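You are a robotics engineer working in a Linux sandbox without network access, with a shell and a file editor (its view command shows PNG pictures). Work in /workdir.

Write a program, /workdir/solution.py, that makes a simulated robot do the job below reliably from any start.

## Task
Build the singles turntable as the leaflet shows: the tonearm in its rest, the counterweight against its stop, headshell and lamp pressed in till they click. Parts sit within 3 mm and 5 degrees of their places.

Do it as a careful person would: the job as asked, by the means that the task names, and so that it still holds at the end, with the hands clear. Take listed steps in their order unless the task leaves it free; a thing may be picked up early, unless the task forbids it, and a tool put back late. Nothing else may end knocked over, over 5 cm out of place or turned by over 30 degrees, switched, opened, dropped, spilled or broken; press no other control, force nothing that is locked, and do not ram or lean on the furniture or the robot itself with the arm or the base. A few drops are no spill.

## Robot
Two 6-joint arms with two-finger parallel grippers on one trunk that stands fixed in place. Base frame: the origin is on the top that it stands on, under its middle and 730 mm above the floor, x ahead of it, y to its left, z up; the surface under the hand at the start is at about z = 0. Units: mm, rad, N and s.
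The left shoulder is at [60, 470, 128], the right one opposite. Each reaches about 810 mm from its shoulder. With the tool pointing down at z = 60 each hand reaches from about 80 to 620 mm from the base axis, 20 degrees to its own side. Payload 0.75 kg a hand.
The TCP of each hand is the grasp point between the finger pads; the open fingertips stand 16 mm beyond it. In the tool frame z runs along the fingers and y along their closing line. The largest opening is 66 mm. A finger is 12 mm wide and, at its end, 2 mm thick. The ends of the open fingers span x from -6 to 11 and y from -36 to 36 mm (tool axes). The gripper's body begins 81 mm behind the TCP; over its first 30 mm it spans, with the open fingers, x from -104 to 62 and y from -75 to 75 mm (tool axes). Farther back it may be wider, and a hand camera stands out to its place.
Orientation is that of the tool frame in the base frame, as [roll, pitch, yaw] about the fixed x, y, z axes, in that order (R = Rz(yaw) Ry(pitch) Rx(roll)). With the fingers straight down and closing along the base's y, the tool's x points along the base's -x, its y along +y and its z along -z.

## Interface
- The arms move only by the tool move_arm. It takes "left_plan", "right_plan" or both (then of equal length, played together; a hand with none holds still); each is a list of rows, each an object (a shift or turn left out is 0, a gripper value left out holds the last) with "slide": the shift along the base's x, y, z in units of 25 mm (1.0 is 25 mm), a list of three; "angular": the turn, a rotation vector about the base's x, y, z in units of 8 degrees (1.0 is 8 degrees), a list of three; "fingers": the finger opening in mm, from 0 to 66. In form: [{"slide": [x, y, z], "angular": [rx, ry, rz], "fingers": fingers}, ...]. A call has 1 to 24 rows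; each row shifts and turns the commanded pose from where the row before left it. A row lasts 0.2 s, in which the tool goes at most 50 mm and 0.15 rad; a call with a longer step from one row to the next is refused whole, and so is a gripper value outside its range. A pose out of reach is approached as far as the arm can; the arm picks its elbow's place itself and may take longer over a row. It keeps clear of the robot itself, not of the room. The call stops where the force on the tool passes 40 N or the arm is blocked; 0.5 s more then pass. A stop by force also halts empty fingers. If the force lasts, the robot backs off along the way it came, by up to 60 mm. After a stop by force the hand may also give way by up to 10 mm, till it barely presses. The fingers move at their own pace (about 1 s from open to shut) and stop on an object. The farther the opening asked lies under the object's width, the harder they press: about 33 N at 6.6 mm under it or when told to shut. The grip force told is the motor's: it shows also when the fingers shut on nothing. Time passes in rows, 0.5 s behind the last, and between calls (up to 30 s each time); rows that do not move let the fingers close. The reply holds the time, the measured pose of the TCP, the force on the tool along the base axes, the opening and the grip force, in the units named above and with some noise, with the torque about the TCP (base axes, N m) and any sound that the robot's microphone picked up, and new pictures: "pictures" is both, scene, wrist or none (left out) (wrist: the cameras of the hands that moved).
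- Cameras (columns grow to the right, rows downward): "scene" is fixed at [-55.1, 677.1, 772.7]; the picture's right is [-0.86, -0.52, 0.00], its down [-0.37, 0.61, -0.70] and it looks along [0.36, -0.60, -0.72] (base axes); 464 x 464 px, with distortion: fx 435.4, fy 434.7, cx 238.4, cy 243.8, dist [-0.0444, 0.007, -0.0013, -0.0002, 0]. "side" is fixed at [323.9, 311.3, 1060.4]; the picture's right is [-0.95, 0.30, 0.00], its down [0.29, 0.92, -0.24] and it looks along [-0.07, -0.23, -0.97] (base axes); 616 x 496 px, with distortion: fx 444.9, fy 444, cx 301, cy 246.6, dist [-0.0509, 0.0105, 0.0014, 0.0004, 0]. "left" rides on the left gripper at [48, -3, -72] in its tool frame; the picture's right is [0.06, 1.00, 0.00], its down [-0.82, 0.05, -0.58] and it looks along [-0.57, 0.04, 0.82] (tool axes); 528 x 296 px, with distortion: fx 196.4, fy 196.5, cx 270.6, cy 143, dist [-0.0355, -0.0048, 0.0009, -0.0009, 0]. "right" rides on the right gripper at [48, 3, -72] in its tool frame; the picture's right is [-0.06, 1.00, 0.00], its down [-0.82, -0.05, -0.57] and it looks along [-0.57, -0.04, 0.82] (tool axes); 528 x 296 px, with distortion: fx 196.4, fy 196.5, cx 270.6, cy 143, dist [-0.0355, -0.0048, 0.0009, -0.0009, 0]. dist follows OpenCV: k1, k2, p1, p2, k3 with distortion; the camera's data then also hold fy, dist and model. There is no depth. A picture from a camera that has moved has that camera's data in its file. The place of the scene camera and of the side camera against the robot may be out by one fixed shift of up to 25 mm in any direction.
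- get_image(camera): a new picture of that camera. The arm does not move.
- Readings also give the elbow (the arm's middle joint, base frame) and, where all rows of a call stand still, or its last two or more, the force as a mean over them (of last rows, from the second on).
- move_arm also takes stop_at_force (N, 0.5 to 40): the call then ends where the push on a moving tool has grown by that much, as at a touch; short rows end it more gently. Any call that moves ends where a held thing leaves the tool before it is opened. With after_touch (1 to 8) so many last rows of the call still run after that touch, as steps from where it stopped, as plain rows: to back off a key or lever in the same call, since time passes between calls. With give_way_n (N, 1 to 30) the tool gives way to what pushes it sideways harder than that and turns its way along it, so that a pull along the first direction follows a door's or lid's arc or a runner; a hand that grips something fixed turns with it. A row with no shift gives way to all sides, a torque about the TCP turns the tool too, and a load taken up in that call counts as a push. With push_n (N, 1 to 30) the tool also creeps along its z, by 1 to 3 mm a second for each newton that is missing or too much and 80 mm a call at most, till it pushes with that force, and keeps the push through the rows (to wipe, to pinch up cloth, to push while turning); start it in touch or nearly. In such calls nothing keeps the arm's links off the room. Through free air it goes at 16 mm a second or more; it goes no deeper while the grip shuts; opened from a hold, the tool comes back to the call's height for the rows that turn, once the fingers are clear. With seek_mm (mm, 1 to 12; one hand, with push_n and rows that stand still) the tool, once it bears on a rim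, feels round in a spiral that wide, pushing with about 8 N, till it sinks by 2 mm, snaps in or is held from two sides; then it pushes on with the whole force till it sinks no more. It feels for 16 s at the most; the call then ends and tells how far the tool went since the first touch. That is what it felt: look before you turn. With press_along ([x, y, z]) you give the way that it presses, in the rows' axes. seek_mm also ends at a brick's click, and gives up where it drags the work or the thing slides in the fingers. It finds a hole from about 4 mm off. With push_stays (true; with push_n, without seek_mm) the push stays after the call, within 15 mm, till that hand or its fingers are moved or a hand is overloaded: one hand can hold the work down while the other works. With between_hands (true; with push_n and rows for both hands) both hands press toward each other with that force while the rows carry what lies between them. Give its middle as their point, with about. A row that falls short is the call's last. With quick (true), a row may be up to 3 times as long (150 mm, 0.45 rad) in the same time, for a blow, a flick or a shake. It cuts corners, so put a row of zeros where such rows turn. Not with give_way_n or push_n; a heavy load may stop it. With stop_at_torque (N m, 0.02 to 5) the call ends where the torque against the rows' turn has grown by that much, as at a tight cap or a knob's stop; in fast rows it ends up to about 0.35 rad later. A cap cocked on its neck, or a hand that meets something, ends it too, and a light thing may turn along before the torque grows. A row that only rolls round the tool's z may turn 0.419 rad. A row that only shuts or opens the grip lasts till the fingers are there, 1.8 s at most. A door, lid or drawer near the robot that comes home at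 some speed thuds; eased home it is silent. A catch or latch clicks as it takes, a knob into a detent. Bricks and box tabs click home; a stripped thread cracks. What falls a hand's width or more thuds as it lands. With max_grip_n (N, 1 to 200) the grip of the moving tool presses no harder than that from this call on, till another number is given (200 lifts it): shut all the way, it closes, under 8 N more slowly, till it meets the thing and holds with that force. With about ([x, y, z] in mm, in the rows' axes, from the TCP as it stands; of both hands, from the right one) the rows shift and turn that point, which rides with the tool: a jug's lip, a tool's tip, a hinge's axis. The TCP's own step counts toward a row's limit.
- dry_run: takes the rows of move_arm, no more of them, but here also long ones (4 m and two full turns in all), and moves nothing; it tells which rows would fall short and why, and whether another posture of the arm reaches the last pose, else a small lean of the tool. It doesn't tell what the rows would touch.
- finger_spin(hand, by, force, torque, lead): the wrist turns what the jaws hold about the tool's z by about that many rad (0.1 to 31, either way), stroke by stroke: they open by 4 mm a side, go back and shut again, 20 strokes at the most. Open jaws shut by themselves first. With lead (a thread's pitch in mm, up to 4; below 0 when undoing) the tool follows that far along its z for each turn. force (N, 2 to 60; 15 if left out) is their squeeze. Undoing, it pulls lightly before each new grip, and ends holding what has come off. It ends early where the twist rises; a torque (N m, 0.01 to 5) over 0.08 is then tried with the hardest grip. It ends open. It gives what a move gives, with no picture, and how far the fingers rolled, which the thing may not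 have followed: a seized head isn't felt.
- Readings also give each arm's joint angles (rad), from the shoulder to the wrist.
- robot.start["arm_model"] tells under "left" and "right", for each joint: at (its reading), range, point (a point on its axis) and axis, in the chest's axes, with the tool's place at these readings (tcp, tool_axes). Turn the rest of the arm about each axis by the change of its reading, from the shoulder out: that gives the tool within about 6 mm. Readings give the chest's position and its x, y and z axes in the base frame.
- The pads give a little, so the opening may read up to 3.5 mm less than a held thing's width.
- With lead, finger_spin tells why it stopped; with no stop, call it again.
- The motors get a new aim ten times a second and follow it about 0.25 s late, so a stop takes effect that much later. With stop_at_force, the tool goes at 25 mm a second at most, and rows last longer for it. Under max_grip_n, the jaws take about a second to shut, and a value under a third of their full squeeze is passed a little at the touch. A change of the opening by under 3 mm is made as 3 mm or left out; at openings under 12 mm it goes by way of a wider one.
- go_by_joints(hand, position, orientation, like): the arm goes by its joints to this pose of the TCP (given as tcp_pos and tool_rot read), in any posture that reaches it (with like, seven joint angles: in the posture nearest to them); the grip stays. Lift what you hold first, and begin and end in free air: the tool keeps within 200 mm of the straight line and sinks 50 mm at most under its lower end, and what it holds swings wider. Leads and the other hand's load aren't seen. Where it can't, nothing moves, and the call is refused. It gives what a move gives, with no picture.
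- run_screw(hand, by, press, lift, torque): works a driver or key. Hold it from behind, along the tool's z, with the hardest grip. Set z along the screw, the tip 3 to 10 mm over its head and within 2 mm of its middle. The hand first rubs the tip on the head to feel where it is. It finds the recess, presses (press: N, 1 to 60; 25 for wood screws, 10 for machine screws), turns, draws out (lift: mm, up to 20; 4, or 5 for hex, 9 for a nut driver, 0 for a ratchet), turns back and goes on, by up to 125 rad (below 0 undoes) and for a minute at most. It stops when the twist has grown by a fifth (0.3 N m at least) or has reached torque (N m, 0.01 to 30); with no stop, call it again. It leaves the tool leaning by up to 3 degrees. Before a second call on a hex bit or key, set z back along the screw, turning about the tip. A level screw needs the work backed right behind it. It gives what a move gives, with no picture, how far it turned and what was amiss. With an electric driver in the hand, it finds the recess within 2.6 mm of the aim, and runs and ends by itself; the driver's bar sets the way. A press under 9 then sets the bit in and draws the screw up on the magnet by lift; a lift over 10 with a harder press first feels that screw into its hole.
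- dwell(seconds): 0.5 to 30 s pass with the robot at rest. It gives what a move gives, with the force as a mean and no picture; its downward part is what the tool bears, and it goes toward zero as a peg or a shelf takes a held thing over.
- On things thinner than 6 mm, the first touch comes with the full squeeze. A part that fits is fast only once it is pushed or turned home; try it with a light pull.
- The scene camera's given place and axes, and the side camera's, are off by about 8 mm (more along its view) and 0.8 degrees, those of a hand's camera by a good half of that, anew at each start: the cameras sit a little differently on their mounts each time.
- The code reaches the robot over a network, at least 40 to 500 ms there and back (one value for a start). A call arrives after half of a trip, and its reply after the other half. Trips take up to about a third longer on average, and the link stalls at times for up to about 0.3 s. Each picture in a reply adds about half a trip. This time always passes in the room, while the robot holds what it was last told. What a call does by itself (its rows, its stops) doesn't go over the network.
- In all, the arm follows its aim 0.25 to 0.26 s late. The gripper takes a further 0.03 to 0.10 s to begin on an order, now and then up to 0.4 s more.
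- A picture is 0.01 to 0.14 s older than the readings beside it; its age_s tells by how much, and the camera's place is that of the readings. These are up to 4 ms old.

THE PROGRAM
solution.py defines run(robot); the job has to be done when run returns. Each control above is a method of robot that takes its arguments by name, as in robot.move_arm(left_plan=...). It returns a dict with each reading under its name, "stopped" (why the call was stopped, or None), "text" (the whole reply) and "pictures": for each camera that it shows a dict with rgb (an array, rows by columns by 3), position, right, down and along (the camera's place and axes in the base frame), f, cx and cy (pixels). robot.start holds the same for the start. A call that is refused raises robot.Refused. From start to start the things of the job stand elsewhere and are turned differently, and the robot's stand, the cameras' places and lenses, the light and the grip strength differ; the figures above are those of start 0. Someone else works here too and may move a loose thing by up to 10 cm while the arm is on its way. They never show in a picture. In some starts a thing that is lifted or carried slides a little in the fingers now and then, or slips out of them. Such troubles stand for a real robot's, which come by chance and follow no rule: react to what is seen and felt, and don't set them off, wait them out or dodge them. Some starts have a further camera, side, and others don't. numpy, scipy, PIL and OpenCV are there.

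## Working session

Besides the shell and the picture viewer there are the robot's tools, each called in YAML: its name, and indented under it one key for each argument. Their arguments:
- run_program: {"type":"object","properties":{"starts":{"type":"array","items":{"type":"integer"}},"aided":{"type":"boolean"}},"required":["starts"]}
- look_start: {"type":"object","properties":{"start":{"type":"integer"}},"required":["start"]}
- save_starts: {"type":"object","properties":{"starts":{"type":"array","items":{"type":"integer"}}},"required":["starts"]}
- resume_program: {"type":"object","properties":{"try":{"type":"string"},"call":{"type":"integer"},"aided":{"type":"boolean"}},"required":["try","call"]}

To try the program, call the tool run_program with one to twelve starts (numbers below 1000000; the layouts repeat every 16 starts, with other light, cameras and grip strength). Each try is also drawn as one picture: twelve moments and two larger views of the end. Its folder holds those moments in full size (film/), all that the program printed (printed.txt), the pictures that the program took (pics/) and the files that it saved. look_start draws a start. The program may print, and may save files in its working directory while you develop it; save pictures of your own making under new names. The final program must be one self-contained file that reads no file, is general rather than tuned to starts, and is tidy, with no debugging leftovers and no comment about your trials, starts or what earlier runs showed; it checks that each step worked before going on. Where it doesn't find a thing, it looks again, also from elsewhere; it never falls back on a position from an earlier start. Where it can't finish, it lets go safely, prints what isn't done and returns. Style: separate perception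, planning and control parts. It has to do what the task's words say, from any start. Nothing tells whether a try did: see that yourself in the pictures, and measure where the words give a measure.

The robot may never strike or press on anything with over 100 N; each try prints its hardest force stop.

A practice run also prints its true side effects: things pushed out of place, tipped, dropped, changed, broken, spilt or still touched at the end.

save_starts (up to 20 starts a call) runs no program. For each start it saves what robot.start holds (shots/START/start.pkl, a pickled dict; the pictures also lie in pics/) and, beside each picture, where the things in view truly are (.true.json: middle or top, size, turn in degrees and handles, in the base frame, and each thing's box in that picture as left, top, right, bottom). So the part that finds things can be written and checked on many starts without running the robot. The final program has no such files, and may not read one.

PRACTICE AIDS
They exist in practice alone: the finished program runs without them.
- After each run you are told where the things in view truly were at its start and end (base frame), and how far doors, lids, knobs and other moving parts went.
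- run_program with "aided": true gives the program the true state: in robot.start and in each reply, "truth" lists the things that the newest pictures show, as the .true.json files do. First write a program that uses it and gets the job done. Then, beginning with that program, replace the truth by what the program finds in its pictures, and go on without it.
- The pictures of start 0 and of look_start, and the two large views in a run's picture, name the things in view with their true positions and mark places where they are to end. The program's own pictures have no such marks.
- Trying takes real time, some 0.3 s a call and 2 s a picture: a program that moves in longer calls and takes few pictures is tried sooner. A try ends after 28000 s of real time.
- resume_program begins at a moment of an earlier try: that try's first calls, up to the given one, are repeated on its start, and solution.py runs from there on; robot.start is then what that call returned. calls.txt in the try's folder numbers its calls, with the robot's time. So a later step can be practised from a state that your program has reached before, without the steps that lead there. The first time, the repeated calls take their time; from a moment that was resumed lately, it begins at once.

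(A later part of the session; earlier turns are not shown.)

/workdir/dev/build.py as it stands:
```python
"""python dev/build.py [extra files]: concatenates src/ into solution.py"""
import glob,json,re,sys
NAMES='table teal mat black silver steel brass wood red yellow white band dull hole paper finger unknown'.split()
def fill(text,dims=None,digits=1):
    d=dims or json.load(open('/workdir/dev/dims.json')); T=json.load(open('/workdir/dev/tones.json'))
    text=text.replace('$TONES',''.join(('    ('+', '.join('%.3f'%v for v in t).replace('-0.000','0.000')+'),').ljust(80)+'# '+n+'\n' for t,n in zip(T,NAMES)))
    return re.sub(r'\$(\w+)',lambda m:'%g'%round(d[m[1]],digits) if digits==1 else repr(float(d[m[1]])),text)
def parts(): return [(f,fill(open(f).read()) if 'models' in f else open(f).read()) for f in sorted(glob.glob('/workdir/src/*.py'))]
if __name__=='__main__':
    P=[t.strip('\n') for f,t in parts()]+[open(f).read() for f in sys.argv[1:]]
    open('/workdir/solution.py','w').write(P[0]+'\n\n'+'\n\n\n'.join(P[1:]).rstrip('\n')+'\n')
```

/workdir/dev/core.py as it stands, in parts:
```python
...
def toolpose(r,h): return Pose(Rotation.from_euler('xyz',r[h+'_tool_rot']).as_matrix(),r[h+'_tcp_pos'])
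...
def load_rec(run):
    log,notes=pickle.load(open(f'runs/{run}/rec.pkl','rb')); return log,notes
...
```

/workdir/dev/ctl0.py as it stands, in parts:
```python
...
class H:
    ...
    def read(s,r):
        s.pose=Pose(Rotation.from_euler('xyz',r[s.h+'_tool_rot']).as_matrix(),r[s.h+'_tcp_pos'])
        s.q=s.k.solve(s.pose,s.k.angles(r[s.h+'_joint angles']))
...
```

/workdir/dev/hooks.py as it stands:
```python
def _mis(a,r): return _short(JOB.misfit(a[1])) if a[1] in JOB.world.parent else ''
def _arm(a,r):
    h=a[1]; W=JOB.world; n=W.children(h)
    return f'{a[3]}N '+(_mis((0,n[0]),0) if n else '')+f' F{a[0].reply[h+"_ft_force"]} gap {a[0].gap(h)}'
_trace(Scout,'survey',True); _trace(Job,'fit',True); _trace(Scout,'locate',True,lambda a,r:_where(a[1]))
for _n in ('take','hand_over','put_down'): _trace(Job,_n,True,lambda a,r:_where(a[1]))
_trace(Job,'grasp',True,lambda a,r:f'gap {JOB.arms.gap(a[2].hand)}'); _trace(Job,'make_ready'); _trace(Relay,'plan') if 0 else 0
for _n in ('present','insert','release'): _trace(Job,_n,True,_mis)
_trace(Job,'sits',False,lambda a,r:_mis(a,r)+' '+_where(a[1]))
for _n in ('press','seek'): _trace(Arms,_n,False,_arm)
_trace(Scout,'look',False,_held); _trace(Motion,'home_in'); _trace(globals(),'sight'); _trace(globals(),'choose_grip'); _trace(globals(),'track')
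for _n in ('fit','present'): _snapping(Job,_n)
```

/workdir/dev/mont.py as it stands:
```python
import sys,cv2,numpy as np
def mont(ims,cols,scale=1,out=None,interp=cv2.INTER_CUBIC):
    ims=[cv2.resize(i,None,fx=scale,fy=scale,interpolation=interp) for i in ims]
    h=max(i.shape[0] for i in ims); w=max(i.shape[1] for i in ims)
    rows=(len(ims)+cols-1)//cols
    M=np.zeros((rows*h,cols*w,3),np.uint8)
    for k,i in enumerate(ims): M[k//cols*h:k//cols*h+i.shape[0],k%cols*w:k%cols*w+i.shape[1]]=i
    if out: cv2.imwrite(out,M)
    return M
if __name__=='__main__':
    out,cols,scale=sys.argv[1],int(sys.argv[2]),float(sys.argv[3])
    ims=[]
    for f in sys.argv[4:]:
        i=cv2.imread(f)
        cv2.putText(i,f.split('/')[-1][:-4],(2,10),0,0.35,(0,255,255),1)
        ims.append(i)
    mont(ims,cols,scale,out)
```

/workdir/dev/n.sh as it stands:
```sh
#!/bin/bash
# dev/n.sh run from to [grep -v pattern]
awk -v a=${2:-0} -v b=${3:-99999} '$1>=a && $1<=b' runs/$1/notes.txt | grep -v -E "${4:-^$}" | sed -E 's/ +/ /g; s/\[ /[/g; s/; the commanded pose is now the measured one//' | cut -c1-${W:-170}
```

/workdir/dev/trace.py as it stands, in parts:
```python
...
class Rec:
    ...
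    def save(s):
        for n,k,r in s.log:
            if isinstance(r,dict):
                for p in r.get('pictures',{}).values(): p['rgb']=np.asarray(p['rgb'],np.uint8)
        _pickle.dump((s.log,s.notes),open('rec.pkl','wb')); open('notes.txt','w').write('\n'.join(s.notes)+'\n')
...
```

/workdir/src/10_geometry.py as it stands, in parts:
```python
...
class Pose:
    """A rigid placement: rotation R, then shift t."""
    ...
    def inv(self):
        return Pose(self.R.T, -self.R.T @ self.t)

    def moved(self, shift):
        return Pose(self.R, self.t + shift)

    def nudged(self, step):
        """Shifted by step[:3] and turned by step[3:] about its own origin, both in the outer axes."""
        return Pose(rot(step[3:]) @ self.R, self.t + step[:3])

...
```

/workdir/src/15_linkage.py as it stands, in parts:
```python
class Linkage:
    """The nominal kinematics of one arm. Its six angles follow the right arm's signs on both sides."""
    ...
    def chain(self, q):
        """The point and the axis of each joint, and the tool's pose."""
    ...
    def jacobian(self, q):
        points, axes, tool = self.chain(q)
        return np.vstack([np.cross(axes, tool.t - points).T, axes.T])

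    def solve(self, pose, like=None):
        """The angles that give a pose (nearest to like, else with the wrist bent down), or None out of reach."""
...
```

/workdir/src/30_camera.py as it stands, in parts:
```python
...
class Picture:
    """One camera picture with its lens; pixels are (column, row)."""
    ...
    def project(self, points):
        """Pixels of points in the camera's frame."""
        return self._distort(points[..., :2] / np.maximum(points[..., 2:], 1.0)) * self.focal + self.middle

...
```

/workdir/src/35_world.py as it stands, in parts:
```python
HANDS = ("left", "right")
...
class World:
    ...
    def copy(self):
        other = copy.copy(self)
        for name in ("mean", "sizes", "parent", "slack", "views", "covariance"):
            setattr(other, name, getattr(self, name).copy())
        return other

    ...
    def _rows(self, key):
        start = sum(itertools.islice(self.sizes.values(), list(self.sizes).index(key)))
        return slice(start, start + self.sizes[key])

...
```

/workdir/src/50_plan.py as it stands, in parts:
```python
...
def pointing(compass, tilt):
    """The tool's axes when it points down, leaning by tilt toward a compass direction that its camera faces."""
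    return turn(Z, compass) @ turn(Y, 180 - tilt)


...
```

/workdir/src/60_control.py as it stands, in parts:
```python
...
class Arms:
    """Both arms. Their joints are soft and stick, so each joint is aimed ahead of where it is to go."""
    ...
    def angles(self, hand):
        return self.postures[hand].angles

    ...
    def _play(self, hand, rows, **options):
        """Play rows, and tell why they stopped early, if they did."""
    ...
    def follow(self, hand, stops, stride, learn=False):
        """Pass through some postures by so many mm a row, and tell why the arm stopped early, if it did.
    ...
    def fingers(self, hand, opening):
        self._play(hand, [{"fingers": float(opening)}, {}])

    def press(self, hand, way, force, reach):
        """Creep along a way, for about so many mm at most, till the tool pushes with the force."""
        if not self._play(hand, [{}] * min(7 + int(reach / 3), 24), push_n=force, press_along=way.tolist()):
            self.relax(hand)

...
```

```bash
cd /workdir && sed -n 1,110p src/10_geometry.py; cat src/00_head.py
```

```text
# ======================================================================================
# Geometry
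# ======================================================================================

X, Y, Z = np.eye(3)


def unit(v):
    v = np.asarray(v, float)
    return v / np.maximum(np.linalg.norm(v, axis=-1, keepdims=True), 1e-12)


def skew(v):
    return np.array([[0, -v[2], v[1]], [v[2], 0, -v[0]], [-v[1], v[0], 0]], float)


def rot(vector):
    """The rotation matrix of a rotation vector."""
    return cv2.Rodrigues(np.asarray(vector, float))[0]


def rotvec(matrix):
    return Rotation.from_matrix(matrix).as_rotvec()


def turn(axis, degrees):
    return rot(unit(axis) * np.radians(degrees))


def degrees_between(a, b):
    return float(np.degrees(np.arccos(np.clip(unit(a) @ unit(b), -1, 1))))


def swing(a, b):
    """The least rotation that takes direction a to direction b."""
    a, b = unit(a), unit(b)
    axis = np.cross(a, b)
    if np.linalg.norm(axis) < 1e-9:
        axis = np.cross(a, X if abs(a[0]) < 0.9 else Y)
    return turn(axis, degrees_between(a, b))


def bearing(v):
    """The compass direction of a vector, in degrees from x toward y."""
    return float(np.degrees(np.arctan2(v[1], v[0])))


def heading(degrees):
    return turn(Z, degrees) @ X


def scatter(count, dimensions):
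    """Evenly scattered points in the unit cube."""
    return qmc.Halton(dimensions, scramble=False).random(count + 1)[1:]


def directions(count):
    """Unit vectors spread evenly over the sphere."""
    z = 1 - (2 * np.arange(count) + 1) / count
    angles = np.arange(count) * np.pi * (3 - np.sqrt(5))
    return np.c_[np.sqrt(1 - z * z) * np.cos(angles), np.sqrt(1 - z * z) * np.sin(angles), z]


class Pose:
    """A rigid placement: rotation R, then shift t."""

    def __init__(self, R=None, t=(0, 0, 0)):
        self.R = np.eye(3) if R is None else np.asarray(R, float)
        self.t = np.array(t, float)

    def __matmul__(self, other):
        return Pose(self.R @ other.R, self.R @ other.t + self.t)

    def __call__(self, points):
        return np.asarray(points, float) @ self.R.T + self.t

    @property
    def inv(self):
        return Pose(self.R.T, -self.R.T @ self.t)

    def moved(self, shift):
        return Pose(self.R, self.t + shift)

    def nudged(self, step):
        """Shifted by step[:3] and turned by step[3:] about its own origin, both in the outer axes."""
        return Pose(rot(step[3:]) @ self.R, self.t + step[:3])

    def step_to(self, other):
        return np.r_[other.t - self.t, rotvec(other.R @ self.R.T)]

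    def toward(self, other, share):
        return self.nudged(self.step_to(other) * share)


class Cone:
    """A frustum from point a (radius ra) to point b (radius rb), solid or with a bore."""

    def __init__(self, a, b, ra, rb, material, trust=1.0, bore=0.0):
        self.a = np.array(a, float)
        self.length = float(np.linalg.norm(np.subtract(b, a)))
        self.axes = swing(Z, np.subtract(b, a))
        self.ra, self.rb, self.bore, self.material, self.trust = ra, rb, bore, material, trust
        self.slope = (rb - ra) / self.length
        self.centre = (self.a + b) / 2
        self.reach = float(np.hypot(self.length / 2, max(ra, rb)))

    def placed(self, pose):
        return Cone(pose(self.a), pose(2 * self.centre - self.a), self.ra, self.rb, self.material, self.trust, self.bore)

    def at(self, keys):
"""Assemble the singles turntable with two arms and their hand cameras.

The file has five parts: geometry, the models of the things, perception, planning and control,
followed by the job itself. Lengths are in mm, forces in N, angles in rad unless a name says otherwise.
"""
import copy
import itertools
import re
from dataclasses import dataclass
from functools import cached_property

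import cv2
import numpy as np
from scipy.linalg import block_diag
from scipy.spatial import ConvexHull
from scipy.spatial.transform import Rotation
from scipy.stats import qmc
```

```bash
cd /workdir && cat > dev/k1.py <<'E'
exec(open('dev/core.py').read())
D=[]
for run in ('017_start2','017_start4'):
    log,_=load_rec(run); st=log[0][2]
    chest=Pose(np.transpose(st['chest axes']),st['chest position']); K={h:Linkage(st['arm_model'][h],chest) for h in HANDS}
    cmd={}
    for n,k,r in log[1:]:
        if isinstance(r,tuple): continue
        if n=='go_by_joints': cmd[k['hand']]=Pose(Rotation.from_euler('xyz',k['orientation']).as_matrix(),k['position']); continue
        if n!='move_arm': continue
        h='left' if 'left_plan' in k else 'right'
        if r['stopped'] or 'push_n' in k or h not in cmd: cmd.pop(h,None); continue
        for row in k[h+'_plan']: cmd[h]=cmd[h].nudged(np.r_[np.array(row.get('slide',[0,0,0]))*25,np.radians(np.array(row.get('angular',[0,0,0]))*8)])
        q=K[h].solve(toolpose(r,h),K[h].angles(r[h+'_joint angles'])); a=K[h].solve(cmd[h],q)
        if a is None or q is None: continue
        J=K[h].jacobian(q); J[:3]/=1000
        tau=J.T@np.r_[r[h+'_ft_force'],r[h+'_ft_torque']]
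        pts,ax,tool=K[h].chain(q); lever=np.cross(tool(-110*Z)-pts,ax)[:,2]
        D.append(np.r_[a-q,tau,lever,h=='left',run[-1]=='2'])
D=np.array(D); print(len(D))
for nm,sel in (('R2',(D[:,18]==0)&(D[:,19]==1)),('R4',(D[:,18]==0)&(D[:,19]==0)),('L',D[:,18]==1)):
  for j in range(6):
    d=D[sel]; A=np.c_[d[:,j],np.ones(len(d)),d[:,12+j]/1000]; y=d[:,6+j]
    w=np.ones(len(d))
    for _ in range(5):
        c=np.linalg.lstsq(A*w[:,None],y*w,rcond=None)[0]; e=A@c-y; w=1/np.sqrt(1+(e/(2*np.median(np.abs(e))+1e-6))**2)
    print(nm,j+1,len(d),c,'res %.3f'%np.median(np.abs(e)),'spread %.3f'%y.std(),'dq sd %.4f'%d[:,j].std())
E
export OMP_NUM_THREADS=1 OPENBLAS_NUM_THREADS=1; python dev/k1.py; W=180 dev/n.sh 017_start2 253 310 "look|track"
```

```text
575
R2 1 132 [-22.84  -0.01   0.  ] res 0.193 spread 0.540 dq sd 0.0028
R2 2 132 [-42.48  -0.35  -1.49] res 0.572 spread 1.417 dq sd 0.0165
R2 3 132 [-235.27    0.57   -6.6 ] res 0.740 spread 1.950 dq sd 0.0067
R2 4 132 [-7.17  0.   -5.11] res 0.098 spread 0.294 dq sd 0.0046
R2 5 132 [-18.81  -0.2  -12.07] res 0.492 spread 1.247 dq sd 0.0045
R2 6 132 [-1.49 -0.   -0.  ] res 0.022 spread 0.035 dq sd 0.0052
R4 1 270 [-18.31   0.03   0.  ] res 0.186 spread 0.404 dq sd 0.0040
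R4 2 270 [ 2.51 -0.02  0.33] res 0.644 spread 1.064 dq sd 0.0158
R4 3 270 [-187.63    0.02   -3.93] res 1.124 spread 2.476 dq sd 0.0097
R4 4 270 [-20.96  -0.     1.  ] res 0.109 spread 0.211 dq sd 0.0040
R4 5 270 [-44.17  -0.02  15.51] res 1.183 spread 1.603 dq sd 0.0066
R4 6 270 [-1.24 -0.    0.  ] res 0.019 spread 0.030 dq sd 0.0054
L 1 173 [ 1.38 -0.05  0.  ] res 0.166 spread 0.315 dq sd 0.0075
L 2 173 [ 4.37 -0.33  1.88] res 0.318 spread 0.838 dq sd 0.0147
L 3 173 [-195.07    0.84   -9.17] res 0.918 spread 2.301 dq sd 0.0097
L 4 173 [-15.8    0.02   4.34] res 0.116 spread 0.203 dq sd 0.0041
L 5 173 [-70.07   0.07  35.74] res 0.931 spread 1.456 dq sd 0.0056
L 6 173 [-0.34 -0.   -0.  ] res 0.019 spread 0.027 dq sd 0.0084
 253 =take headshell headshell at [227.3 -404. 80.7] tilt 0.4 true-est [0.7 -1. -0.7] tilt 90 yaw -84.0 
 253 =make_ready headshell <right w18 d8 lean1 op36 c0.1> 
 253 present headshell (843s)
 258 =home_in right 0.35 
 258 =present headshell aside 0.3 short 12.5 tilt 0.3 
 258 insert headshell right (858s)
 260 =press right 4N aside 0.8 short 0.1 tilt 0.8 F[-1.9, -4.1, -1.9] gap 16.4 8s
 263 =press right 12N aside 0.9 short 0.5 tilt 2.6 F[-2.9, -3.1, -1.1] gap 16.4 10s
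 265 >> heard: snap
 266 =press right 20N aside 1.2 short -2.3 tilt 4.7 F[0.0, -1.8, -0.5] gap 16.4 11s
 267 =insert headshell right aside 0.9 short -1.3 tilt 2.9 
 267 release headshell (893s)
 270 =release headshell 83/55 aside 0.5 short 0.1 tilt 0.1 
 270 =sits headshell True aside 0.5 short 0.1 tilt 0.1 headshell at [202.5 -152.4 99. ] tilt 0.6 true-est [2.5 -3.6 -2. ] tilt 90 yaw -90.0 
 270 fit lamp (900s)
 270 locate lamp (900s)
 275 =sight lamp [m180 s0.74/134 o1.7] [m180 s0.74/132 o1.7] [m144 s0.62/128 o1.5] 
 275 =locate lamp lamp at [267.4 -311.7 24.3] tilt 91.9 true-est [0.6 -2.3 -0.3] tilt 90 yaw -73.0 
 275 =sits lamp False aside 248.7 short -31.2 tilt 92.0 lamp at [267.4 -311.7 24.3] tilt 91.9 true-est [0.6 -2.3 -0.3] tilt 90 yaw -73.0 
 275 take lamp (912s)
 275 =choose_grip lamp <right w14 d13 lean30 op32 c3.0> 9s
 275 grasp lamp (922s)
 281 =home_in right 0.66 
 282 =grasp lamp [-25.7 0. 27.4] gap 13.6 
 284 =take lamp lamp at [265.7 -313.4 70.2] tilt 89.7 true-est [3.3 -1.6 -2.2] tilt 90 yaw -73.0 
 284 =make_ready lamp <right w14 d13 lean60 op32 c10.0> 
 284 present lamp (946s)
 293 =home_in right 0.87 17s
 293 =present lamp aside 0.6 short 14.6 tilt 0.1 
 293 insert lamp right (979s)
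 295 =press right 4N aside 0.6 short 14.4 tilt 0.1 F[0.1, -0.9, 0.2] gap 13.6 9s
 296 >> row 1 (right hand): it sank and bears again, or is held from two sides the right tool went since the first touch: [-0.7, -0.8, -8.0]
 297 =seek right 8N aside 0.4 short 6.3 tilt 1.3 F[0.3, -1.4, 0.1] gap 13.6 14s
 300 =press right 12N aside 1.0 short 6.0 tilt 1.4 F[-1.6, -3.0, 3.3] gap 13.6 11s
 303 =press right 20N aside 1.3 short 3.9 tilt 3.3 F[-1.1, -2.3, 1.7] gap 14.0 13s
 305 >> row 11 (right hand): the force on the tool passed its limit at 40 N (the readings are from after the stop) heard: snap | stops so far: 1, the hardest at 40 N
 306 >> stops so far: 1, the hardest at 40 N
 306 =press right 30N aside 3.8 short -7.7 tilt 4.5 F[0.8, -0.5, -0.8] gap 13.6 11s
 308 >> stops so far: 1, the hardest at 40 N
 308 UNABLE insert lamp right : the lamp has not gone onto its seat
 308 UNABLE fit lamp : the lamp has not gone onto its seat
 308 fit lamp (1056s)
 308 hand_over lamp (1057s)
 308 UNABLE hand_over lamp : no clear way for the arm
 308 UNABLE make_ready lamp : no clear way for the arm
 308 UNABLE fit lamp : no clear way for the arm
 308 put_down lamp (1057s)
 308 UNABLE put_down lamp : there is no room to put the lamp down
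 308 fit lamp (1058s)
 308 hand_over lamp (1059s)
 308 UNABLE hand_over lamp : no clear way for the arm
 308 UNABLE make_ready lamp : no clear way for the arm
 308 UNABLE fit lamp : no clear way for the arm
 308 put_down lamp (1059s)
 308 UNABLE put_down lamp : there is no room to put the lamp down
 308 fit lamp (1060s)
 308 hand_over lamp (1061s)
 308 UNABLE hand_over lamp : no clear way for the arm
 308 UNABLE make_ready lamp : no clear way for the arm
 308 UNABLE fit lamp : no clear way for the arm
 308 put_down lamp (1062s)
 308 UNABLE put_down lamp : there is no room to put the lamp down
 308 fit lamp (1063s)
 308 hand_over lamp (1064s)
 308 UNABLE hand_over lamp : no clear way for the arm
 308 UNABLE make_ready lamp : no clear way for the arm
 308 UNABLE fit lamp : no clear way for the arm
 308 put_down lamp (1064s)
 308 UNABLE put_down lamp : there is no room to put the lamp down
 308 fit lamp (1065s)
 308 hand_over lamp (1066s)
 308 UNABLE hand_over lamp : no clear way for the arm
 308 UNABLE make_ready lamp : no clear way for the arm
 308 UNABLE fit lamp : no clear way for the arm
 308 put_down lamp (1067s)
 308 UNABLE put_down lamp : there is no room to put the lamp down
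 309 >> row 11 (right hand): the held thing left the tool heard: pop | stops so far: 1, the hardest at 40 N
 310 >> stops so far: 1, the hardest at 40 N
```

```bash
cd /workdir && cat > dev/e_k.py <<'E'
def run(robot):
    rec=Rec(robot); A=Arms(rec); h='left'; L=A.linkages[h]; out=[]
    def goto(P,stride=20):
        return A.follow(h,[L.solve(P,A.angles(h))],stride)
    def log(tag):
        q=A.angles(h); J=L.jacobian(q); J[:3]/=1000; r=A.reply
        out.append((tag,q,A.aims[h].copy(),np.r_[r[h+'_ft_force'],r[h+'_ft_torque']],J,r['stopped']))
    def aim(a,tag,n=3):
        rows=A._rows(h,A.aims[h],a,3)+[{}]*n; A.aims[h]=a; s=A._play(h,rows); log(tag); return s
    try:
        goto(Pose(pointing(0,0),(300,620,200))); A.fingers(h,0)
        for i,P in enumerate((Pose(pointing(0,0),(300,620,16)),Pose(pointing(0,30),(420,640,16)),Pose(pointing(90,30),(300,640,16)),Pose(pointing(-90,-25),(430,620,16)))):
            goto(P.moved(70*Z)); goto(P.moved(25*Z),8); A.press(h,-Z,3,40); log((i,'touch'))
            T=A.told[h]; q=A.angles(h); base=A.aims[h].copy()
            for d in ((0,0,-3),(0,0,-6),(0,0,-8),(3,0,-8),(-3,0,-8),(0,3,-8),(0,-3,-8),(0,0,-8),(0,0,-4),(0,0,0)):
                if aim(base+L.solve(T.moved(d),q)-q,(i,d)): break
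            goto(P.moved(70*Z),8)
    except Exception: _tb.print_exc()
    _pickle.dump(out,open('k.pkl','wb')); rec.save()
E
python dev/build.py dev/trace.py dev/e_k.py
```

```text
(no output)
```

run_program:
  starts: [4]
  aided: true

```text
start 4: the program ran to its end; ended at 24 s after 9 calls; force stops 0; side effects: none; picture: runs/018_start4/film.png
truly, at the start (base frame, mm): spoked platter middle [334.0, 333.0, 12.0], turned -16.0 degrees; spindle hub middle [358.0, -218.0, 55.0], turned 4.0 degrees; tonearm middle [341.0, -366.0, 45.0], turned -98.0 degrees; centre adapter middle [216.0, -185.0, 17.0], turned -43.0 degrees; counterweight middle [402.0, -305.0, 32.0], turned -98.0 degrees; headshell middle [262.0, -285.0, 35.0], turned -98.0 degrees; stylus lamp middle [291.0, -246.0, 24.0], turned -144.0 degrees; turntable plinth middle [275.0, 50.0, 54.0], turned -90.0 degrees; parts board middle [334.0, -290.0, 31.0], turned -98.0 degrees; turntable leaflet middle [615.0, 52.0, 133.0], turned -91.0 degrees
truly, at the end (base frame, mm): spoked platter middle [334.0, 333.0, 12.0], turned -16.0 degrees; spindle hub middle [358.0, -218.0, 55.0], turned 4.0 degrees; tonearm middle [341.0, -366.0, 45.0], turned -98.0 degrees; centre adapter middle [216.0, -185.0, 17.0], turned -43.0 degrees; counterweight middle [402.0, -305.0, 32.0], turned -98.0 degrees; headshell middle [262.0, -285.0, 35.0], turned -98.0 degrees; stylus lamp middle [291.0, -246.0, 24.0], turned -144.0 degrees; parts board middle [334.0, -290.0, 31.0], turned -98.0 degrees; turntable plinth middle [275.0, 50.0, 54.0], turned -90.0 degrees
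Traceback (most recent call last):
  File "solution.py", line 2399, in run
    goto(P.moved(70*Z)); goto(P.moved(25*Z),8); A.press(h,-Z,3,40); log((i,'touch'))
                                                ~~~~~~~^^^^^^^^^^^
  File "solution.py", line 2344, in g
    finally: REC.depth-=enter
             ^^^^^^^^^
AttributeError: 'NoneType' object has no attribute 'depth'
```

```bash
cd /workdir && sed -i 's/^    rec=Rec(robot); A=Arms(rec)/    global REC,JOB\n    REC=rec=Rec(robot); JOB=Job(rec); A=JOB.arms/' dev/e_k.py && python dev/build.py dev/trace.py dev/e_k.py
```

```text
(no output)
```

run_program:
  starts: [4]
  aided: true

```text
start 4: the program ran to its end; ended at 148 s after 67 calls; force stops 0; side effects: none; picture: runs/019_start4/film.png
truly, at the start (base frame, mm): spoked platter middle [334.0, 333.0, 12.0], turned -16.0 degrees; spindle hub middle [358.0, -218.0, 55.0], turned 4.0 degrees; tonearm middle [341.0, -366.0, 45.0], turned -98.0 degrees; centre adapter middle [216.0, -185.0, 17.0], turned -43.0 degrees; counterweight middle [402.0, -305.0, 32.0], turned -98.0 degrees; headshell middle [262.0, -285.0, 35.0], turned -98.0 degrees; stylus lamp middle [291.0, -246.0, 24.0], turned -144.0 degrees; turntable plinth middle [275.0, 50.0, 54.0], turned -90.0 degrees; parts board middle [334.0, -290.0, 31.0], turned -98.0 degrees; turntable leaflet middle [615.0, 52.0, 133.0], turned -91.0 degrees
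truly, at the end (base frame, mm): spoked platter middle [334.0, 333.0, 12.0], turned -16.0 degrees; spindle hub middle [358.0, -218.0, 55.0], turned 4.0 degrees; tonearm middle [341.0, -366.0, 45.0], turned -98.0 degrees; centre adapter middle [216.0, -185.0, 17.0], turned -43.0 degrees; counterweight middle [402.0, -305.0, 32.0], turned -98.0 degrees; headshell middle [262.0, -285.0, 35.0], turned -98.0 degrees; stylus lamp middle [291.0, -246.0, 24.0], turned -144.0 degrees; parts board middle [334.0, -290.0, 31.0], turned -98.0 degrees; turntable plinth middle [275.0, 50.0, 54.0], turned -90.0 degrees
```

```bash
cd /workdir && cat > dev/k2.py <<'E'
exec(open('dev/core.py').read())
O=pickle.load(open('runs/019_start4/k.pkl','rb'))
np.set_printoptions(precision=1)
R=[]
for tag,q,a,w,J,s in O:
    if tag[1]=='touch': q0=q
    print(tag,'moved',(J@(q-q0))[:3]*1000,'F',w[:3],'| dq',(a-q)*1000,'tau',np.round(-J.T@w,2).tolist(),s or '')
    R.append(np.r_[a-q,-J.T@w,tag[0]])
R=np.array(R)
for j in range(6):
    A=np.c_[R[:,j],np.eye(4)[R[:,12].astype(int)]]; c=np.linalg.lstsq(A,R[:,6+j],rcond=None)[0]; print(j+1,c,'%.2f'%np.std(A@c-R[:,6+j]))
E
python dev/k2.py | sed -E 's/ +/ /g' | cut -c1-175
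```

```text
(0, 'touch') moved [0. 0. 0.] F [1.6 1.6 1.9] | dq [ 0.7 -11. -5.1 -1.9 -0. 2. ] tau [-0.16, 0.6, 1.13, -0.03, 0.26, 0.02] 
(0, (0, 0, -3)) moved [ 0. -0. -0.1] F [-0.6 -1.3 10.3] | dq [ 1.9 -2.6 -2.6 -4.3 -9.9 4.9] tau [0.24, 2.38, 1.32, 0.08, -0.63, -0.02] 
(0, (0, 0, -6)) moved [-0.1 -0.1 -0.3] F [-4. -3.8 23.1] | dq [ 1.2 6.3 -1.3 -2.8 -18.4 3.2] tau [0.29, 5.36, 2.18, 0.09, -1.64, 0.02] 
(0, (0, 0, -8)) moved [-0.1 -0. -0.4] F [-9.1 -6.1 30.3] | dq [ 1.2 12.2 -0.1 -3.2 -24.1 5.4] tau [0.05, 6.69, 1.37, 0.03, -2.82, 0.04] 
(0, (3, 0, -8)) moved [ 0. 0.1 -0.4] F [-15.4 -5.9 30.7] | dq [ -1.7 19.3 -9.8 -8.8 -20.2 6.4] tau [-0.98, 6.44, -0.47, -0.49, -3.64, 0.08] 
(0, (-3, 0, -8)) moved [-0.1 -0.3 -0.4] F [-3.2 -4.9 26.4] | dq [ 7.2 10.7 2.1 -2.1 -15.8 10.7] tau [0.63, 6.25, 2.92, 0.32, -1.61, 0.06] 
(0, (0, 3, -8)) moved [-0.2 -0.3 -0.3] F [-11.3 -12.7 24.9] | dq [ 8.7 22.1 -13. 1.1 -12.4 9.9] tau [1.31, 5.06, -1.46, 0.66, -3.35, 0.04] 
(0, (0, -3, -8)) moved [ 0. -0.2 -0.4] F [-7.9 -1.8 31. ] | dq [ -5.2 14. -2.4 -7.1 -12.6 3.8] tau [-0.79, 7.27, 2.94, -0.39, -2.08, 0.04] 
(0, (0, 0, -8)) moved [ 0. -0.3 -0.4] F [-10.7 -7. 27.7] | dq [ 4.1 18.3 -8.3 -7.1 -11. 13.2] tau [0.04, 6.19, 0.54, -0.03, -2.69, 0.03] 
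(0, (0, 0, -4)) moved [ 0. -0.2 -0.1] F [-6.5 -5.8 11.3] | dq [ 2.6 7.4 -11.3 -4.6 1.8 9.9] tau [0.35, 2.31, -1.0, 0.21, -1.61, 0.06] 
(0, (0, 0, 0)) moved [-0.8 -0.8 0.3] F [-3.8 -2.6 -1.2] | dq [ 4.4 -4.6 -12.2 -7.6 5.5 9.8] tau [0.06, -0.7, -1.99, 0.03, -0.77, -0.01] 
(1, 'touch') moved [0. 0. 0.] F [ 0. -0.4 0.6] | dq [ 0.7 -15.1 -3. -15.5 -3.1 14.8] tau [0.09, 0.25, 0.12, 0.1, -0.03, 0.05] 
(1, (0, 0, -3)) moved [2.8 0.6 2. ] F [2.3 1.2 2.4] | dq [ 0.9 -5.5 -2.6 12.8 -0.9 -13.7] tau [0.08, 1.11, 1.58, 0.16, 0.21, -0.04] 
(1, (0, 0, -6)) moved [3.3 1. 0.8] F [-0.1 0.4 2.5] | dq [ 1.3 -1.4 -1.6 10. -1.6 -9.3] tau [-0.03, 0.9, 0.66, 0.04, -0.05, -0.04] 
(1, (0, 0, -8)) moved [3.6 1.2 0.2] F [-3.8 -1.5 8.6] | dq [-0.1 1.5 0. 8.6 -6.8 -8.1] tau [0.02, 2.79, 0.67, 0.07, -0.46, -0.02] 
(1, (3, 0, -8)) moved [3.6 1.3 0.1] F [-8. -2.6 11.3] | dq [ -5. 7.3 -9.9 17.8 -5.4 -20.3] tau [-0.32, 3.38, -0.21, -0.09, -0.74, -0.02] 
(1, (-3, 0, -8)) moved [3.5 1.1 0.1] F [3.6 0.4 9. ] | dq [ 4. -4.1 5.4 24.2 -3.5 -19.1] tau [0.63, 3.79, 3.68, 0.54, 0.11, -0.0] 
(1, (0, 3, -8)) moved [3.5 1.1 0.2] F [-2.4 -5.5 8.1] | dq [ 6.6 6. -10.4 34.4 1.6 -27.9] tau [1.49, 2.73, 0.38, 0.33, -0.9, 0.08] 
(1, (0, -3, -8)) moved [3.6 1.2 0. ] F [0.8 2.7 8.8] | dq [ -5.7 -1.3 1.9 20. -2.6 -21.3] tau [-0.69, 3.57, 3.17, 0.27, 0.5, -0.03] 
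(1, (0, 0, -8)) moved [3.6 1.1 0.1] F [-1.8 -2.1 7.5] | dq [ 3.2 3.2 -4.9 20.7 4.2 -14.9] tau [0.36, 2.8, 1.19, 0.25, -0.16, 0.04] 
(1, (0, 0, -4)) moved [3.5 1.1 0.2] F [3.1 0. 1.4] | dq [ 3.3 -7.9 -3.9 23.7 8.8 -20.2] tau [0.49, 0.99, 1.57, 0.29, 0.25, 0.02] 
(1, (0, 0, 0)) moved [1.3 0.7 0.2] F [ 4.1 1.8 -1.1] | dq [ 1.1 -16.1 -4.9 9. 6.5 -6.6] tau [-0.06, 0.23, 1.61, 0.23, 0.7, 0.03] 
(2, 'touch') moved [0. 0. 0.] F [-3.9 -1.2 -0.9] | dq [-0.1 -9.5 -4.3 2.9 1.4 -1.5] tau [-0.26, -0.5, -1.68, 0.34, 0.4, -0.01] 
(2, (0, 0, -3)) moved [2.9 0.7 0.3] F [2. 0.2 3.8] | dq [-1.1 0.5 -1.6 0.9 -3.7 3.5] tau [0.17, 1.15, 1.53, -0.31, -0.05, 0.03] 
(2, (0, 0, -6)) moved [ 3.3 0.8 -0.1] F [ 0.3 -5.3 11.7] | dq [-0.7 9.1 -0.2 5.2 1.1 -2.5] tau [1.14, 2.91, 1.87, 0.0, 0.23, 0.06] 
(2, (0, 0, -8)) moved [ 3.4 0.6 -0.2] F [-3.3 -8.9 19.3] | dq [ 0.3 16.4 -0.4 9. 4.3 -7.3] tau [1.38, 4.43, 1.61, 0.08, 1.02, -0.01] 
(2, (3, 0, -8)) moved [ 3.4 0.7 -0.2] F [-13.3 -10.5 21.2] | dq [ -1.8 22.6 -10. 3.2 3.3 -2.2] tau [0.33, 4.16, -1.79, 0.52, 2.45, -0.1] 
(2, (-3, 0, -8)) moved [ 3.6 0.4 -0.4] F [ 2.6 -6.2 18.8] | dq [ 6.8 7. 9.6 7.5 9.3 -3.4] tau [1.66, 5.09, 4.23, -0.38, 0.04, 0.13] 
(2, (0, 3, -8)) moved [ 3.5 0.5 -0.4] F [ -7.6 -12.3 20.5] | dq [12.9 18.7 -5.6 5.9 6.6 1.4] tau [1.65, 4.44, 0.02, 0.49, 1.35, -0.05] 
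(2, (0, -3, -8)) moved [ 3.7 0.4 -0.2] F [-4.6 1.1 12.9] | dq [-6.4 12.6 1.4 -3.8 1.8 -4.9] tau [-1.05, 3.27, 1.28, -0.6, 1.26, 0.05] 
(2, (0, 0, -8)) moved [ 3.7 0.4 -0.2] F [-8.2 -7.8 18.1] | dq [ 4.6 15. -1.8 -1.4 5.8 -1.2] tau [0.4, 3.9, -0.17, 0.16, 1.76, 0.01] 
(2, (0, 0, -4)) moved [ 3.7 0.6 -0.2] F [-2.5 0.3 6.3] | dq [ 2.1 1.2 -2.5 -7.7 -4.4 -1. ] tau [-0.32, 1.71, 0.65, -0.38, 0.44, -0.05] 
(2, (0, 0, 0)) moved [ 3.1 0.2 -0.1] F [ 1.9 1.3 -1.4] | dq [ 1.6 -13.3 -0.8 -4.9 -6.4 1.8] tau [0.12, 0.08, 0.82, -0.17, -0.58, 0.04] 
(3, 'touch') moved [0. 0. 0.] F [-3.2 -0.4 -0.4] | dq [ 0.2 -16.7 -6. 0.1 -0.3 1.2] tau [-0.21, -0.32, -1.12, 0.12, 0.4, -0.03] 
(3, (0, 0, -3)) moved [0.3 0.1 0.2] F [-1.3 -0.8 1.9] | dq [ 0.1 -10.5 -2.1 4.7 8.1 -6.1] tau [-0.02, 0.47, -0.19, 0.1, 0.41, 0.06] 
(3, (0, 0, -6)) moved [1.7 0.3 0.3] F [-1.8 -0.8 2.1] | dq [ 0.5 -3.9 -0.2 4.1 8.5 -3.6] tau [-0.03, 0.47, -0.35, 0.06, 0.51, -0.01] 
(3, (0, 0, -8)) moved [1.7 0.2 0.1] F [-4.2 -1.6 8.9] | dq [ 0.8 0.1 1.1 6.7 13.2 -2.7] tau [-0.1, 2.84, 0.35, -0.16, 1.07, -0.02] 
(3, (3, 0, -8)) moved [1.8 0.3 0.1] F [-14. -3.4 9.8] | dq [ 0.3 5.9 -9.4 2.4 11.6 -0.2] tau [-0.78, 2.41, -2.89, 0.3, 2.64, -0.02] 
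(3, (-3, 0, -8)) moved [ 1.8 -0. -0.1] F [ 3.7 -2.9 13. ] | dq [ 3.9 -6.4 9.9 3.4 13.4 -2.4] tau [1.42, 5.14, 4.09, -0.42, -0.3, 0.08] 
(3, (0, 3, -8)) moved [1.7 0.1 0. ] F [-9.2 -5.3 12. ] | dq [ 9.1 2.6 -3.9 4.5 11.8 0.9] tau [0.6, 3.65, -0.78, 0.25, 1.76, -0.02] 
(3, (0, -3, -8)) moved [1.8 0.1 0.1] F [-2.9 0.1 7.1] | dq [-5.7 -0.1 0.3 0.7 7.1 -7. ] tau [-0.42, 2.56, 0.76, -0.35, 0.57, -0.01] 
(3, (0, 0, -8)) moved [1.8 0.1 0.1] F [-5. -2.6 7. ] | dq [ 2.2 1.2 -1.8 1.2 9.7 0.1] tau [0.26, 2.22, -0.25, 0.04, 0.93, -0.03] 
(3, (0, 0, -4)) moved [1.8 0.1 0.2] F [-4.3 0.5 2.3] | dq [ 1.4 -7.9 -3.2 -0.8 1.5 -0.3] tau [-0.73, 0.62, -0.83, -0.11, 0.71, -0.02] 
(3, (0, 0, 0)) moved [-0.3 -0.5 0.2] F [-2. 0.1 -2.5] | dq [ 1.8 -17.4 -4. 1.9 5.5 0.8] tau [-0.23, -1.01, -1.17, 0.15, 0.16, -0.03] 
1 [126.4 -0.2 0.1 0.3 -0.2] 0.43
2 [167.1 3. 2.6 1.6 2.5] 1.18
3 [292.9 2.4 2.2 1.2 0.3] 0.66
4 [13.6 0.1 -0. -0. -0. ] 0.25
5 [74.9 -1.1 -0. 0.6 0.2] 0.71
6 [-0. 0. 0. 0. -0.] 0.04
```

```bash
cd /workdir && cat > dev/k3.py <<'E'
exec(open('dev/core.py').read())
log,_=load_rec('019_start4'); st=log[0][2]; h='left'
chest=Pose(np.transpose(st['chest axes']),st['chest position']); L=Linkage(st['arm_model'][h],chest)
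np.set_printoptions(precision=1)
q0=None
for i,(n,k,r) in enumerate(log[9:22],9):
    rough=L.angles(r[h+'_joint angles']); fine=L.solve(toolpose(r,h),rough)
    if q0 is None: q0=rough; f0=fine; print(fine-rough)
    print(i,n[:4],(rough-q0)*1000,(fine-f0)*1000,r[h+'_tool_rot'],r[h+'_tcp_pos'])
# idle arm noise
h='right'; L=Linkage(st['arm_model'][h],chest)
a=np.array([L.angles(r[h+'_joint angles']) for n,k,r in log[5:]]); b=np.array([L.solve(toolpose(r,h),a[0]) for n,k,r in log[5:]])
np.set_printoptions(precision=2)
print(a.std(0)*1000,b.std(0)*1000, np.std([r[h+'_tcp_pos'] for n,k,r in log[5:]],0), np.std([np.abs(r[h+'_tool_rot']) for n,k,r in log[5:]],0)*1000)
E
python dev/k3.py | sed -E 's/ +/ /g'
```

```text
[-0. 0. -0. -0. -0. -0.]
9 go_b [0. 0. 0. 0. 0. 0.] [0. 0. 0. 0. 0. 0.] [3.14, 0.0, -3.14] [299.6, 620.4, 16.9]
10 move [ 0. 0. 0. 0. -2. -2.] [-1.2 -0.3 0.9 2.4 -1.6 -2.9] [3.138, 0.0, -3.14] [299.6, 620.4, 16.8]
11 move [ 0. 0. 2. 0. -6. -2.] [-0.6 -1.1 2.8 0.9 -4.5 -1.2] [3.138, 0.002, -3.14] [299.5, 620.3, 16.6]
12 move [ 0. 0. 4. 0. -7. -4.] [-0.5 -1.4 3.7 1.4 -6.5 -3.5] [3.137, 0.003, -3.138] [299.5, 620.4, 16.5]
13 move [ -2. 0. 4. 6. -7. -11.] [ -3.2 -1.7 4.2 6.9 -7.8 -10.1] [3.133, 0.002, -3.138] [299.6, 620.5, 16.5]
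14 move [ -2. -5. 9. 2. -16. -5.] [ -0.8 -6.7 10.7 0.3 -17.1 -3.1] [3.133, 0.011, -3.138] [299.5, 620.1, 16.5]
15 move [ 1. -7. 11. -5. -16. 2.] [ 1. -7.1 10.8 -2.9 -16.5 1. ] [3.135, 0.012, -3.138] [299.4, 620.1, 16.6]
16 move [ -2. -5. 11. 4. -18. -11.] [ -3.2 -7.4 11.8 5.2 -19.4 -10.9] [3.129, 0.011, -3.136] [299.6, 620.2, 16.5]
17 move [ -2. -7. 11. 4. -18. -9.] [ -3.5 -7.6 12. 5.2 -19.5 -11.2] [3.129, 0.011, -3.136] [299.6, 620.1, 16.5]
18 move [ -2. -7. 9. 4. -16. -9.] [ -1.9 -7.7 10.7 2.7 -17.1 -8. ] [3.131, 0.011, -3.136] [299.6, 620.2, 16.8]
19 move [-2. -7. 7. 2. -6. -4.] [-3.8 -6.5 7.1 5.7 -5.5 -7.8] [3.134, 0.002, -3.14] [298.8, 619.6, 17.2]
20 move [ 1. -148. -110. -3. 267. 3.] [ 0.1 -149.1 -110.4 -2.3 266.4 2.8] [-3.138, -0.005, 3.142] [299.9, 620.2, 85.8]
21 move [ 20. -14. -159. -518. -212. 398.] [ 19.7 -14.5 -158. -519.5 -212.8 399.7] [-3.14, 0.522, -3.138] [420.0, 640.4, 84.4]
[0. 0. 0. 0.49 0.12 0.29] [0.29 0.35 0.35 0.54 0.37 0.17] [0.05 0.05 0.04] [0.67 0. 0. ]
```

```bash
cd /workdir && W=300 dev/n.sh 017_start2 284 308 | grep "held" | sed -E 's/=look right .*(lamp[0-9]+\/[0-9]+!?) /\1/' ; cat > dev/v13.py <<'E'
exec(open('dev/core.py').read())
log,_=load_rec('017_start2')
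ims=[]
for i,(n,k,r) in enumerate(log):
    if 286<=i<=308 and n=='get_image':
        print(i,[(t['centre'],t['tilt'],t.get('size')) for t in r['truth'] if t['name']=='stylus lamp'])
        ims.append(cv2.resize(r['pictures']['right']['rgb'][60:230,170:370,::-1],None,fx=2,fy=2,interpolation=cv2.INTER_CUBIC))
mont(ims,3,1,'pics/m.png')
E
python dev/v13.py
```

```text
 284 lamp62/69| held [-24. -0. 25.5] ax [49.6 0.5 -28.7] gap 13.6 | lamp at [265.7 -313.4 70.2] tilt 89.7 true-est [3.3 -1.6 -2.2] tilt 90 yaw -73.0 
 287 lamp56/69| held [-24.1 -0. 25.3] ax [49.6 0.6 -28.6] gap 13.6 | lamp at [176.6 -84.3 97.4] tilt 0.6 true-est [3.4 -1.7 -3.4] tilt 1 yaw -177.0 
 289 lamp53/69| held [-24.1 -0.1 25.1] ax [49.8 0.6 -28.4] gap 13.6 | lamp at [176.4 -83.9 89.9] tilt 0.8 true-est [3.6 -2.1 -3.9] tilt 1 yaw -177.0 
 296 >> row 1 (right hand): it sank and bears again, or is held from two sides the right tool went since the first touch: [-0.7, -0.8, -8.0]
 298 lamp56/67| held [-24.4 -0. 23.7] ax [50.8 -0.1 -26.4] gap 13.6 | lamp at [175.8 -83. 76. ] tilt 1.8 true-est [4.2 -2. -4. ] tilt 3 yaw -175.0 
 301 lamp60/72| held [-24.8 0. 22.2] ax [52. 0.1 -24.2] gap 13.6 | lamp at [176.4 -82.7 75.9] tilt 3.7 true-est [3.6 -2.3 -3.9] tilt 4 yaw -175.0 
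 304 lamp63/71| held [-23.9 0.1 19.6] ax [52.7 -0.2 -22.5] gap 14.0 | lamp at [176.8 -83. 75.2] tilt 4.8 true-est [4.2 -2. -3.2] tilt 5 yaw -174.0 
 307 lamp60/92| held [-16. 0.5 5.5] ax [54.2 -1.9 -18.5] gap 13.6 | lamp at [172.9 -84.3 75. ] tilt 6.9 true-est [6.1 -0.7 -4. ] tilt 2 yaw -176.0 
287 [([180.0, -86.0, 94.0], 1, [15.0, 15.0, 47.0])]
289 [([180.0, -86.0, 86.0], 1, [15.0, 15.0, 47.0])]
298 [([180.0, -85.0, 72.0], 3, [15.0, 15.0, 47.0])]
301 [([180.0, -85.0, 72.0], 4, [15.0, 15.0, 47.0])]
304 [([181.0, -85.0, 72.0], 5, [15.0, 15.0, 47.0])]
307 [([179.0, -85.0, 71.0], 2, [15.0, 15.0, 47.0])]
```

View /workdir/pics/m.png

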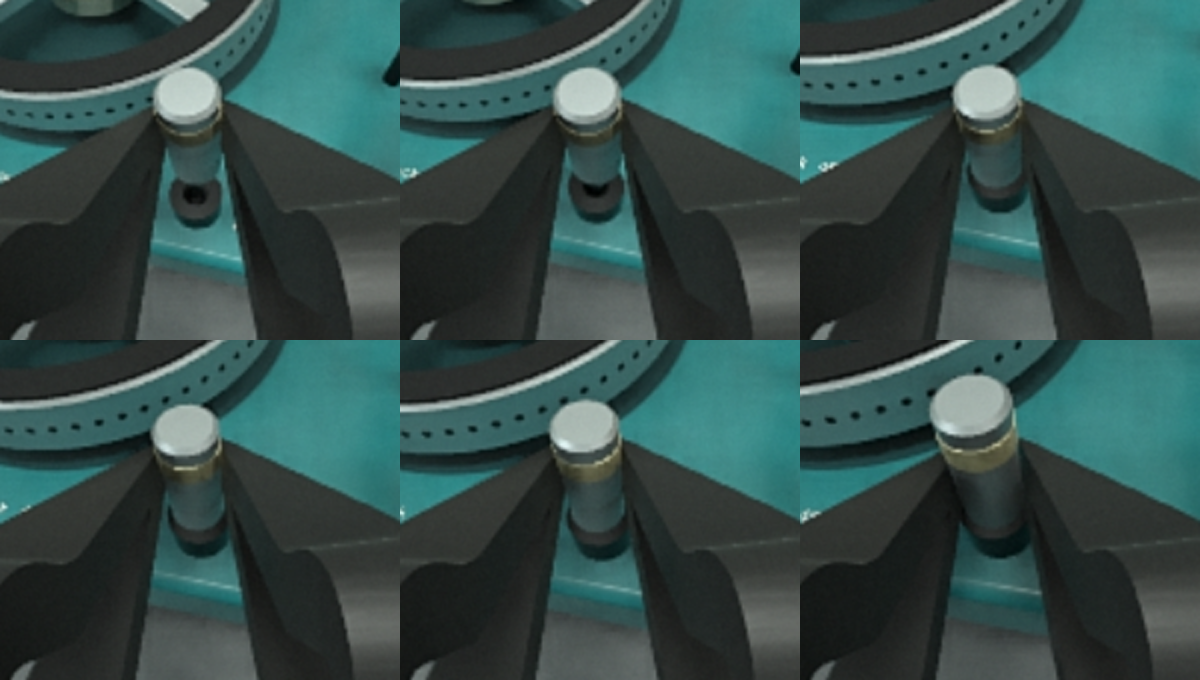

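```bash
cd /workdir && cat > dev/v14.py <<'E'
exec(open('dev/core.py').read())
ims=[]
for run,calls in (('017_start2',(272,275,278,280)),('017_start4',(248,250,254,256))):
    log,_=load_rec(run)
    for i in calls:
        n,k,r=log[i]
        if n!='get_image': print(run,i,n); continue
        t=[t for t in r['truth'] if t['name']=='stylus lamp'][0]
        p=r['pictures'][k['camera']]; pic=Picture(p); b=t.get('box') or t.get('boxes'); print(i,t)
        b=b if isinstance(b,list) else list(b.values())[0]
        u=((b[0]+b[2])/2,(b[1]+b[3])/2); x=int(np.clip(u[0]-45,0,438)); y=int(np.clip(u[1]-45,0,206))
        ims.append(cv2.resize(p['rgb'][y:y+90,x:x+90,::-1],None,fx=3.5,fy=3.5,interpolation=cv2.INTER_CUBIC))
mont(ims,4,1,'pics/m.png')
E
python dev/v14.py 2>&1 | cut -c1-330 | head -4; cat dev/dimfit.py
```

```text
017_start2 272 move_arm
275 {'name': 'stylus lamp', 'centre': [268.0, -314.0, 24.0], 'size': [15.0, 15.0, 47.0], 'yaw': -73.0, 'tilt': 90, 'foot_top_z': [15.0, 32.0]}
Traceback (most recent call last):
  File "/workdir/dev/v14.py", line 10, in <module>
"""coordinate search of dims on the summed support of a thing in some views"""
from core import *
import core
def reshape(d):
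    g=dict(vars(core)); exec(build.fill(open('src/20_models.py').read(),d,9),g); SHAPES.update(g['SHAPES'])
def score(cases,name):
    t=0;c=0
    for W,V in cases:
        s=W.copy().fit(V,[name],NEAR[1:])[name]; t+=s.share*s.count; c+=s.count
    return t/c
def search(cases,name,d,keys):
    for k,vals in keys:
        r=[]
        for v in vals: d[k]=v; reshape(d); r.append(score(cases,name))
        d[k]=float(vals[int(np.argmax(r))]); print(k,d[k],np.array(r)*100); reshape(d)
```

```bash
cd /workdir && cat > dev/v14.py <<'E'
exec(open('dev/core.py').read())
ims=[]
for run,lo,hi in (('017_start2',271,284),('017_start4',247,261)):
    log,_=load_rec(run)
    for i in range(lo,hi):
        n,k,r=log[i]
        if n!='get_image': continue
        t=[t for t in r['truth'] if t['name']=='stylus lamp'][0]
        p=r['pictures'][k['camera']]; pic=Picture(p); u=pic.project(pic.told.inv(t['centre']))
        x=int(np.clip(u[0]-50,0,428)); y=int(np.clip(u[1]-50,0,196))
        ims.append(cv2.resize(p['rgb'][y:y+100,x:x+100,::-1],None,fx=3.2,fy=3.2,interpolation=cv2.INTER_CUBIC))
mont(ims[:8],4,1,'pics/m.png')
E
python dev/v14.py
```

```text
(no output)
```

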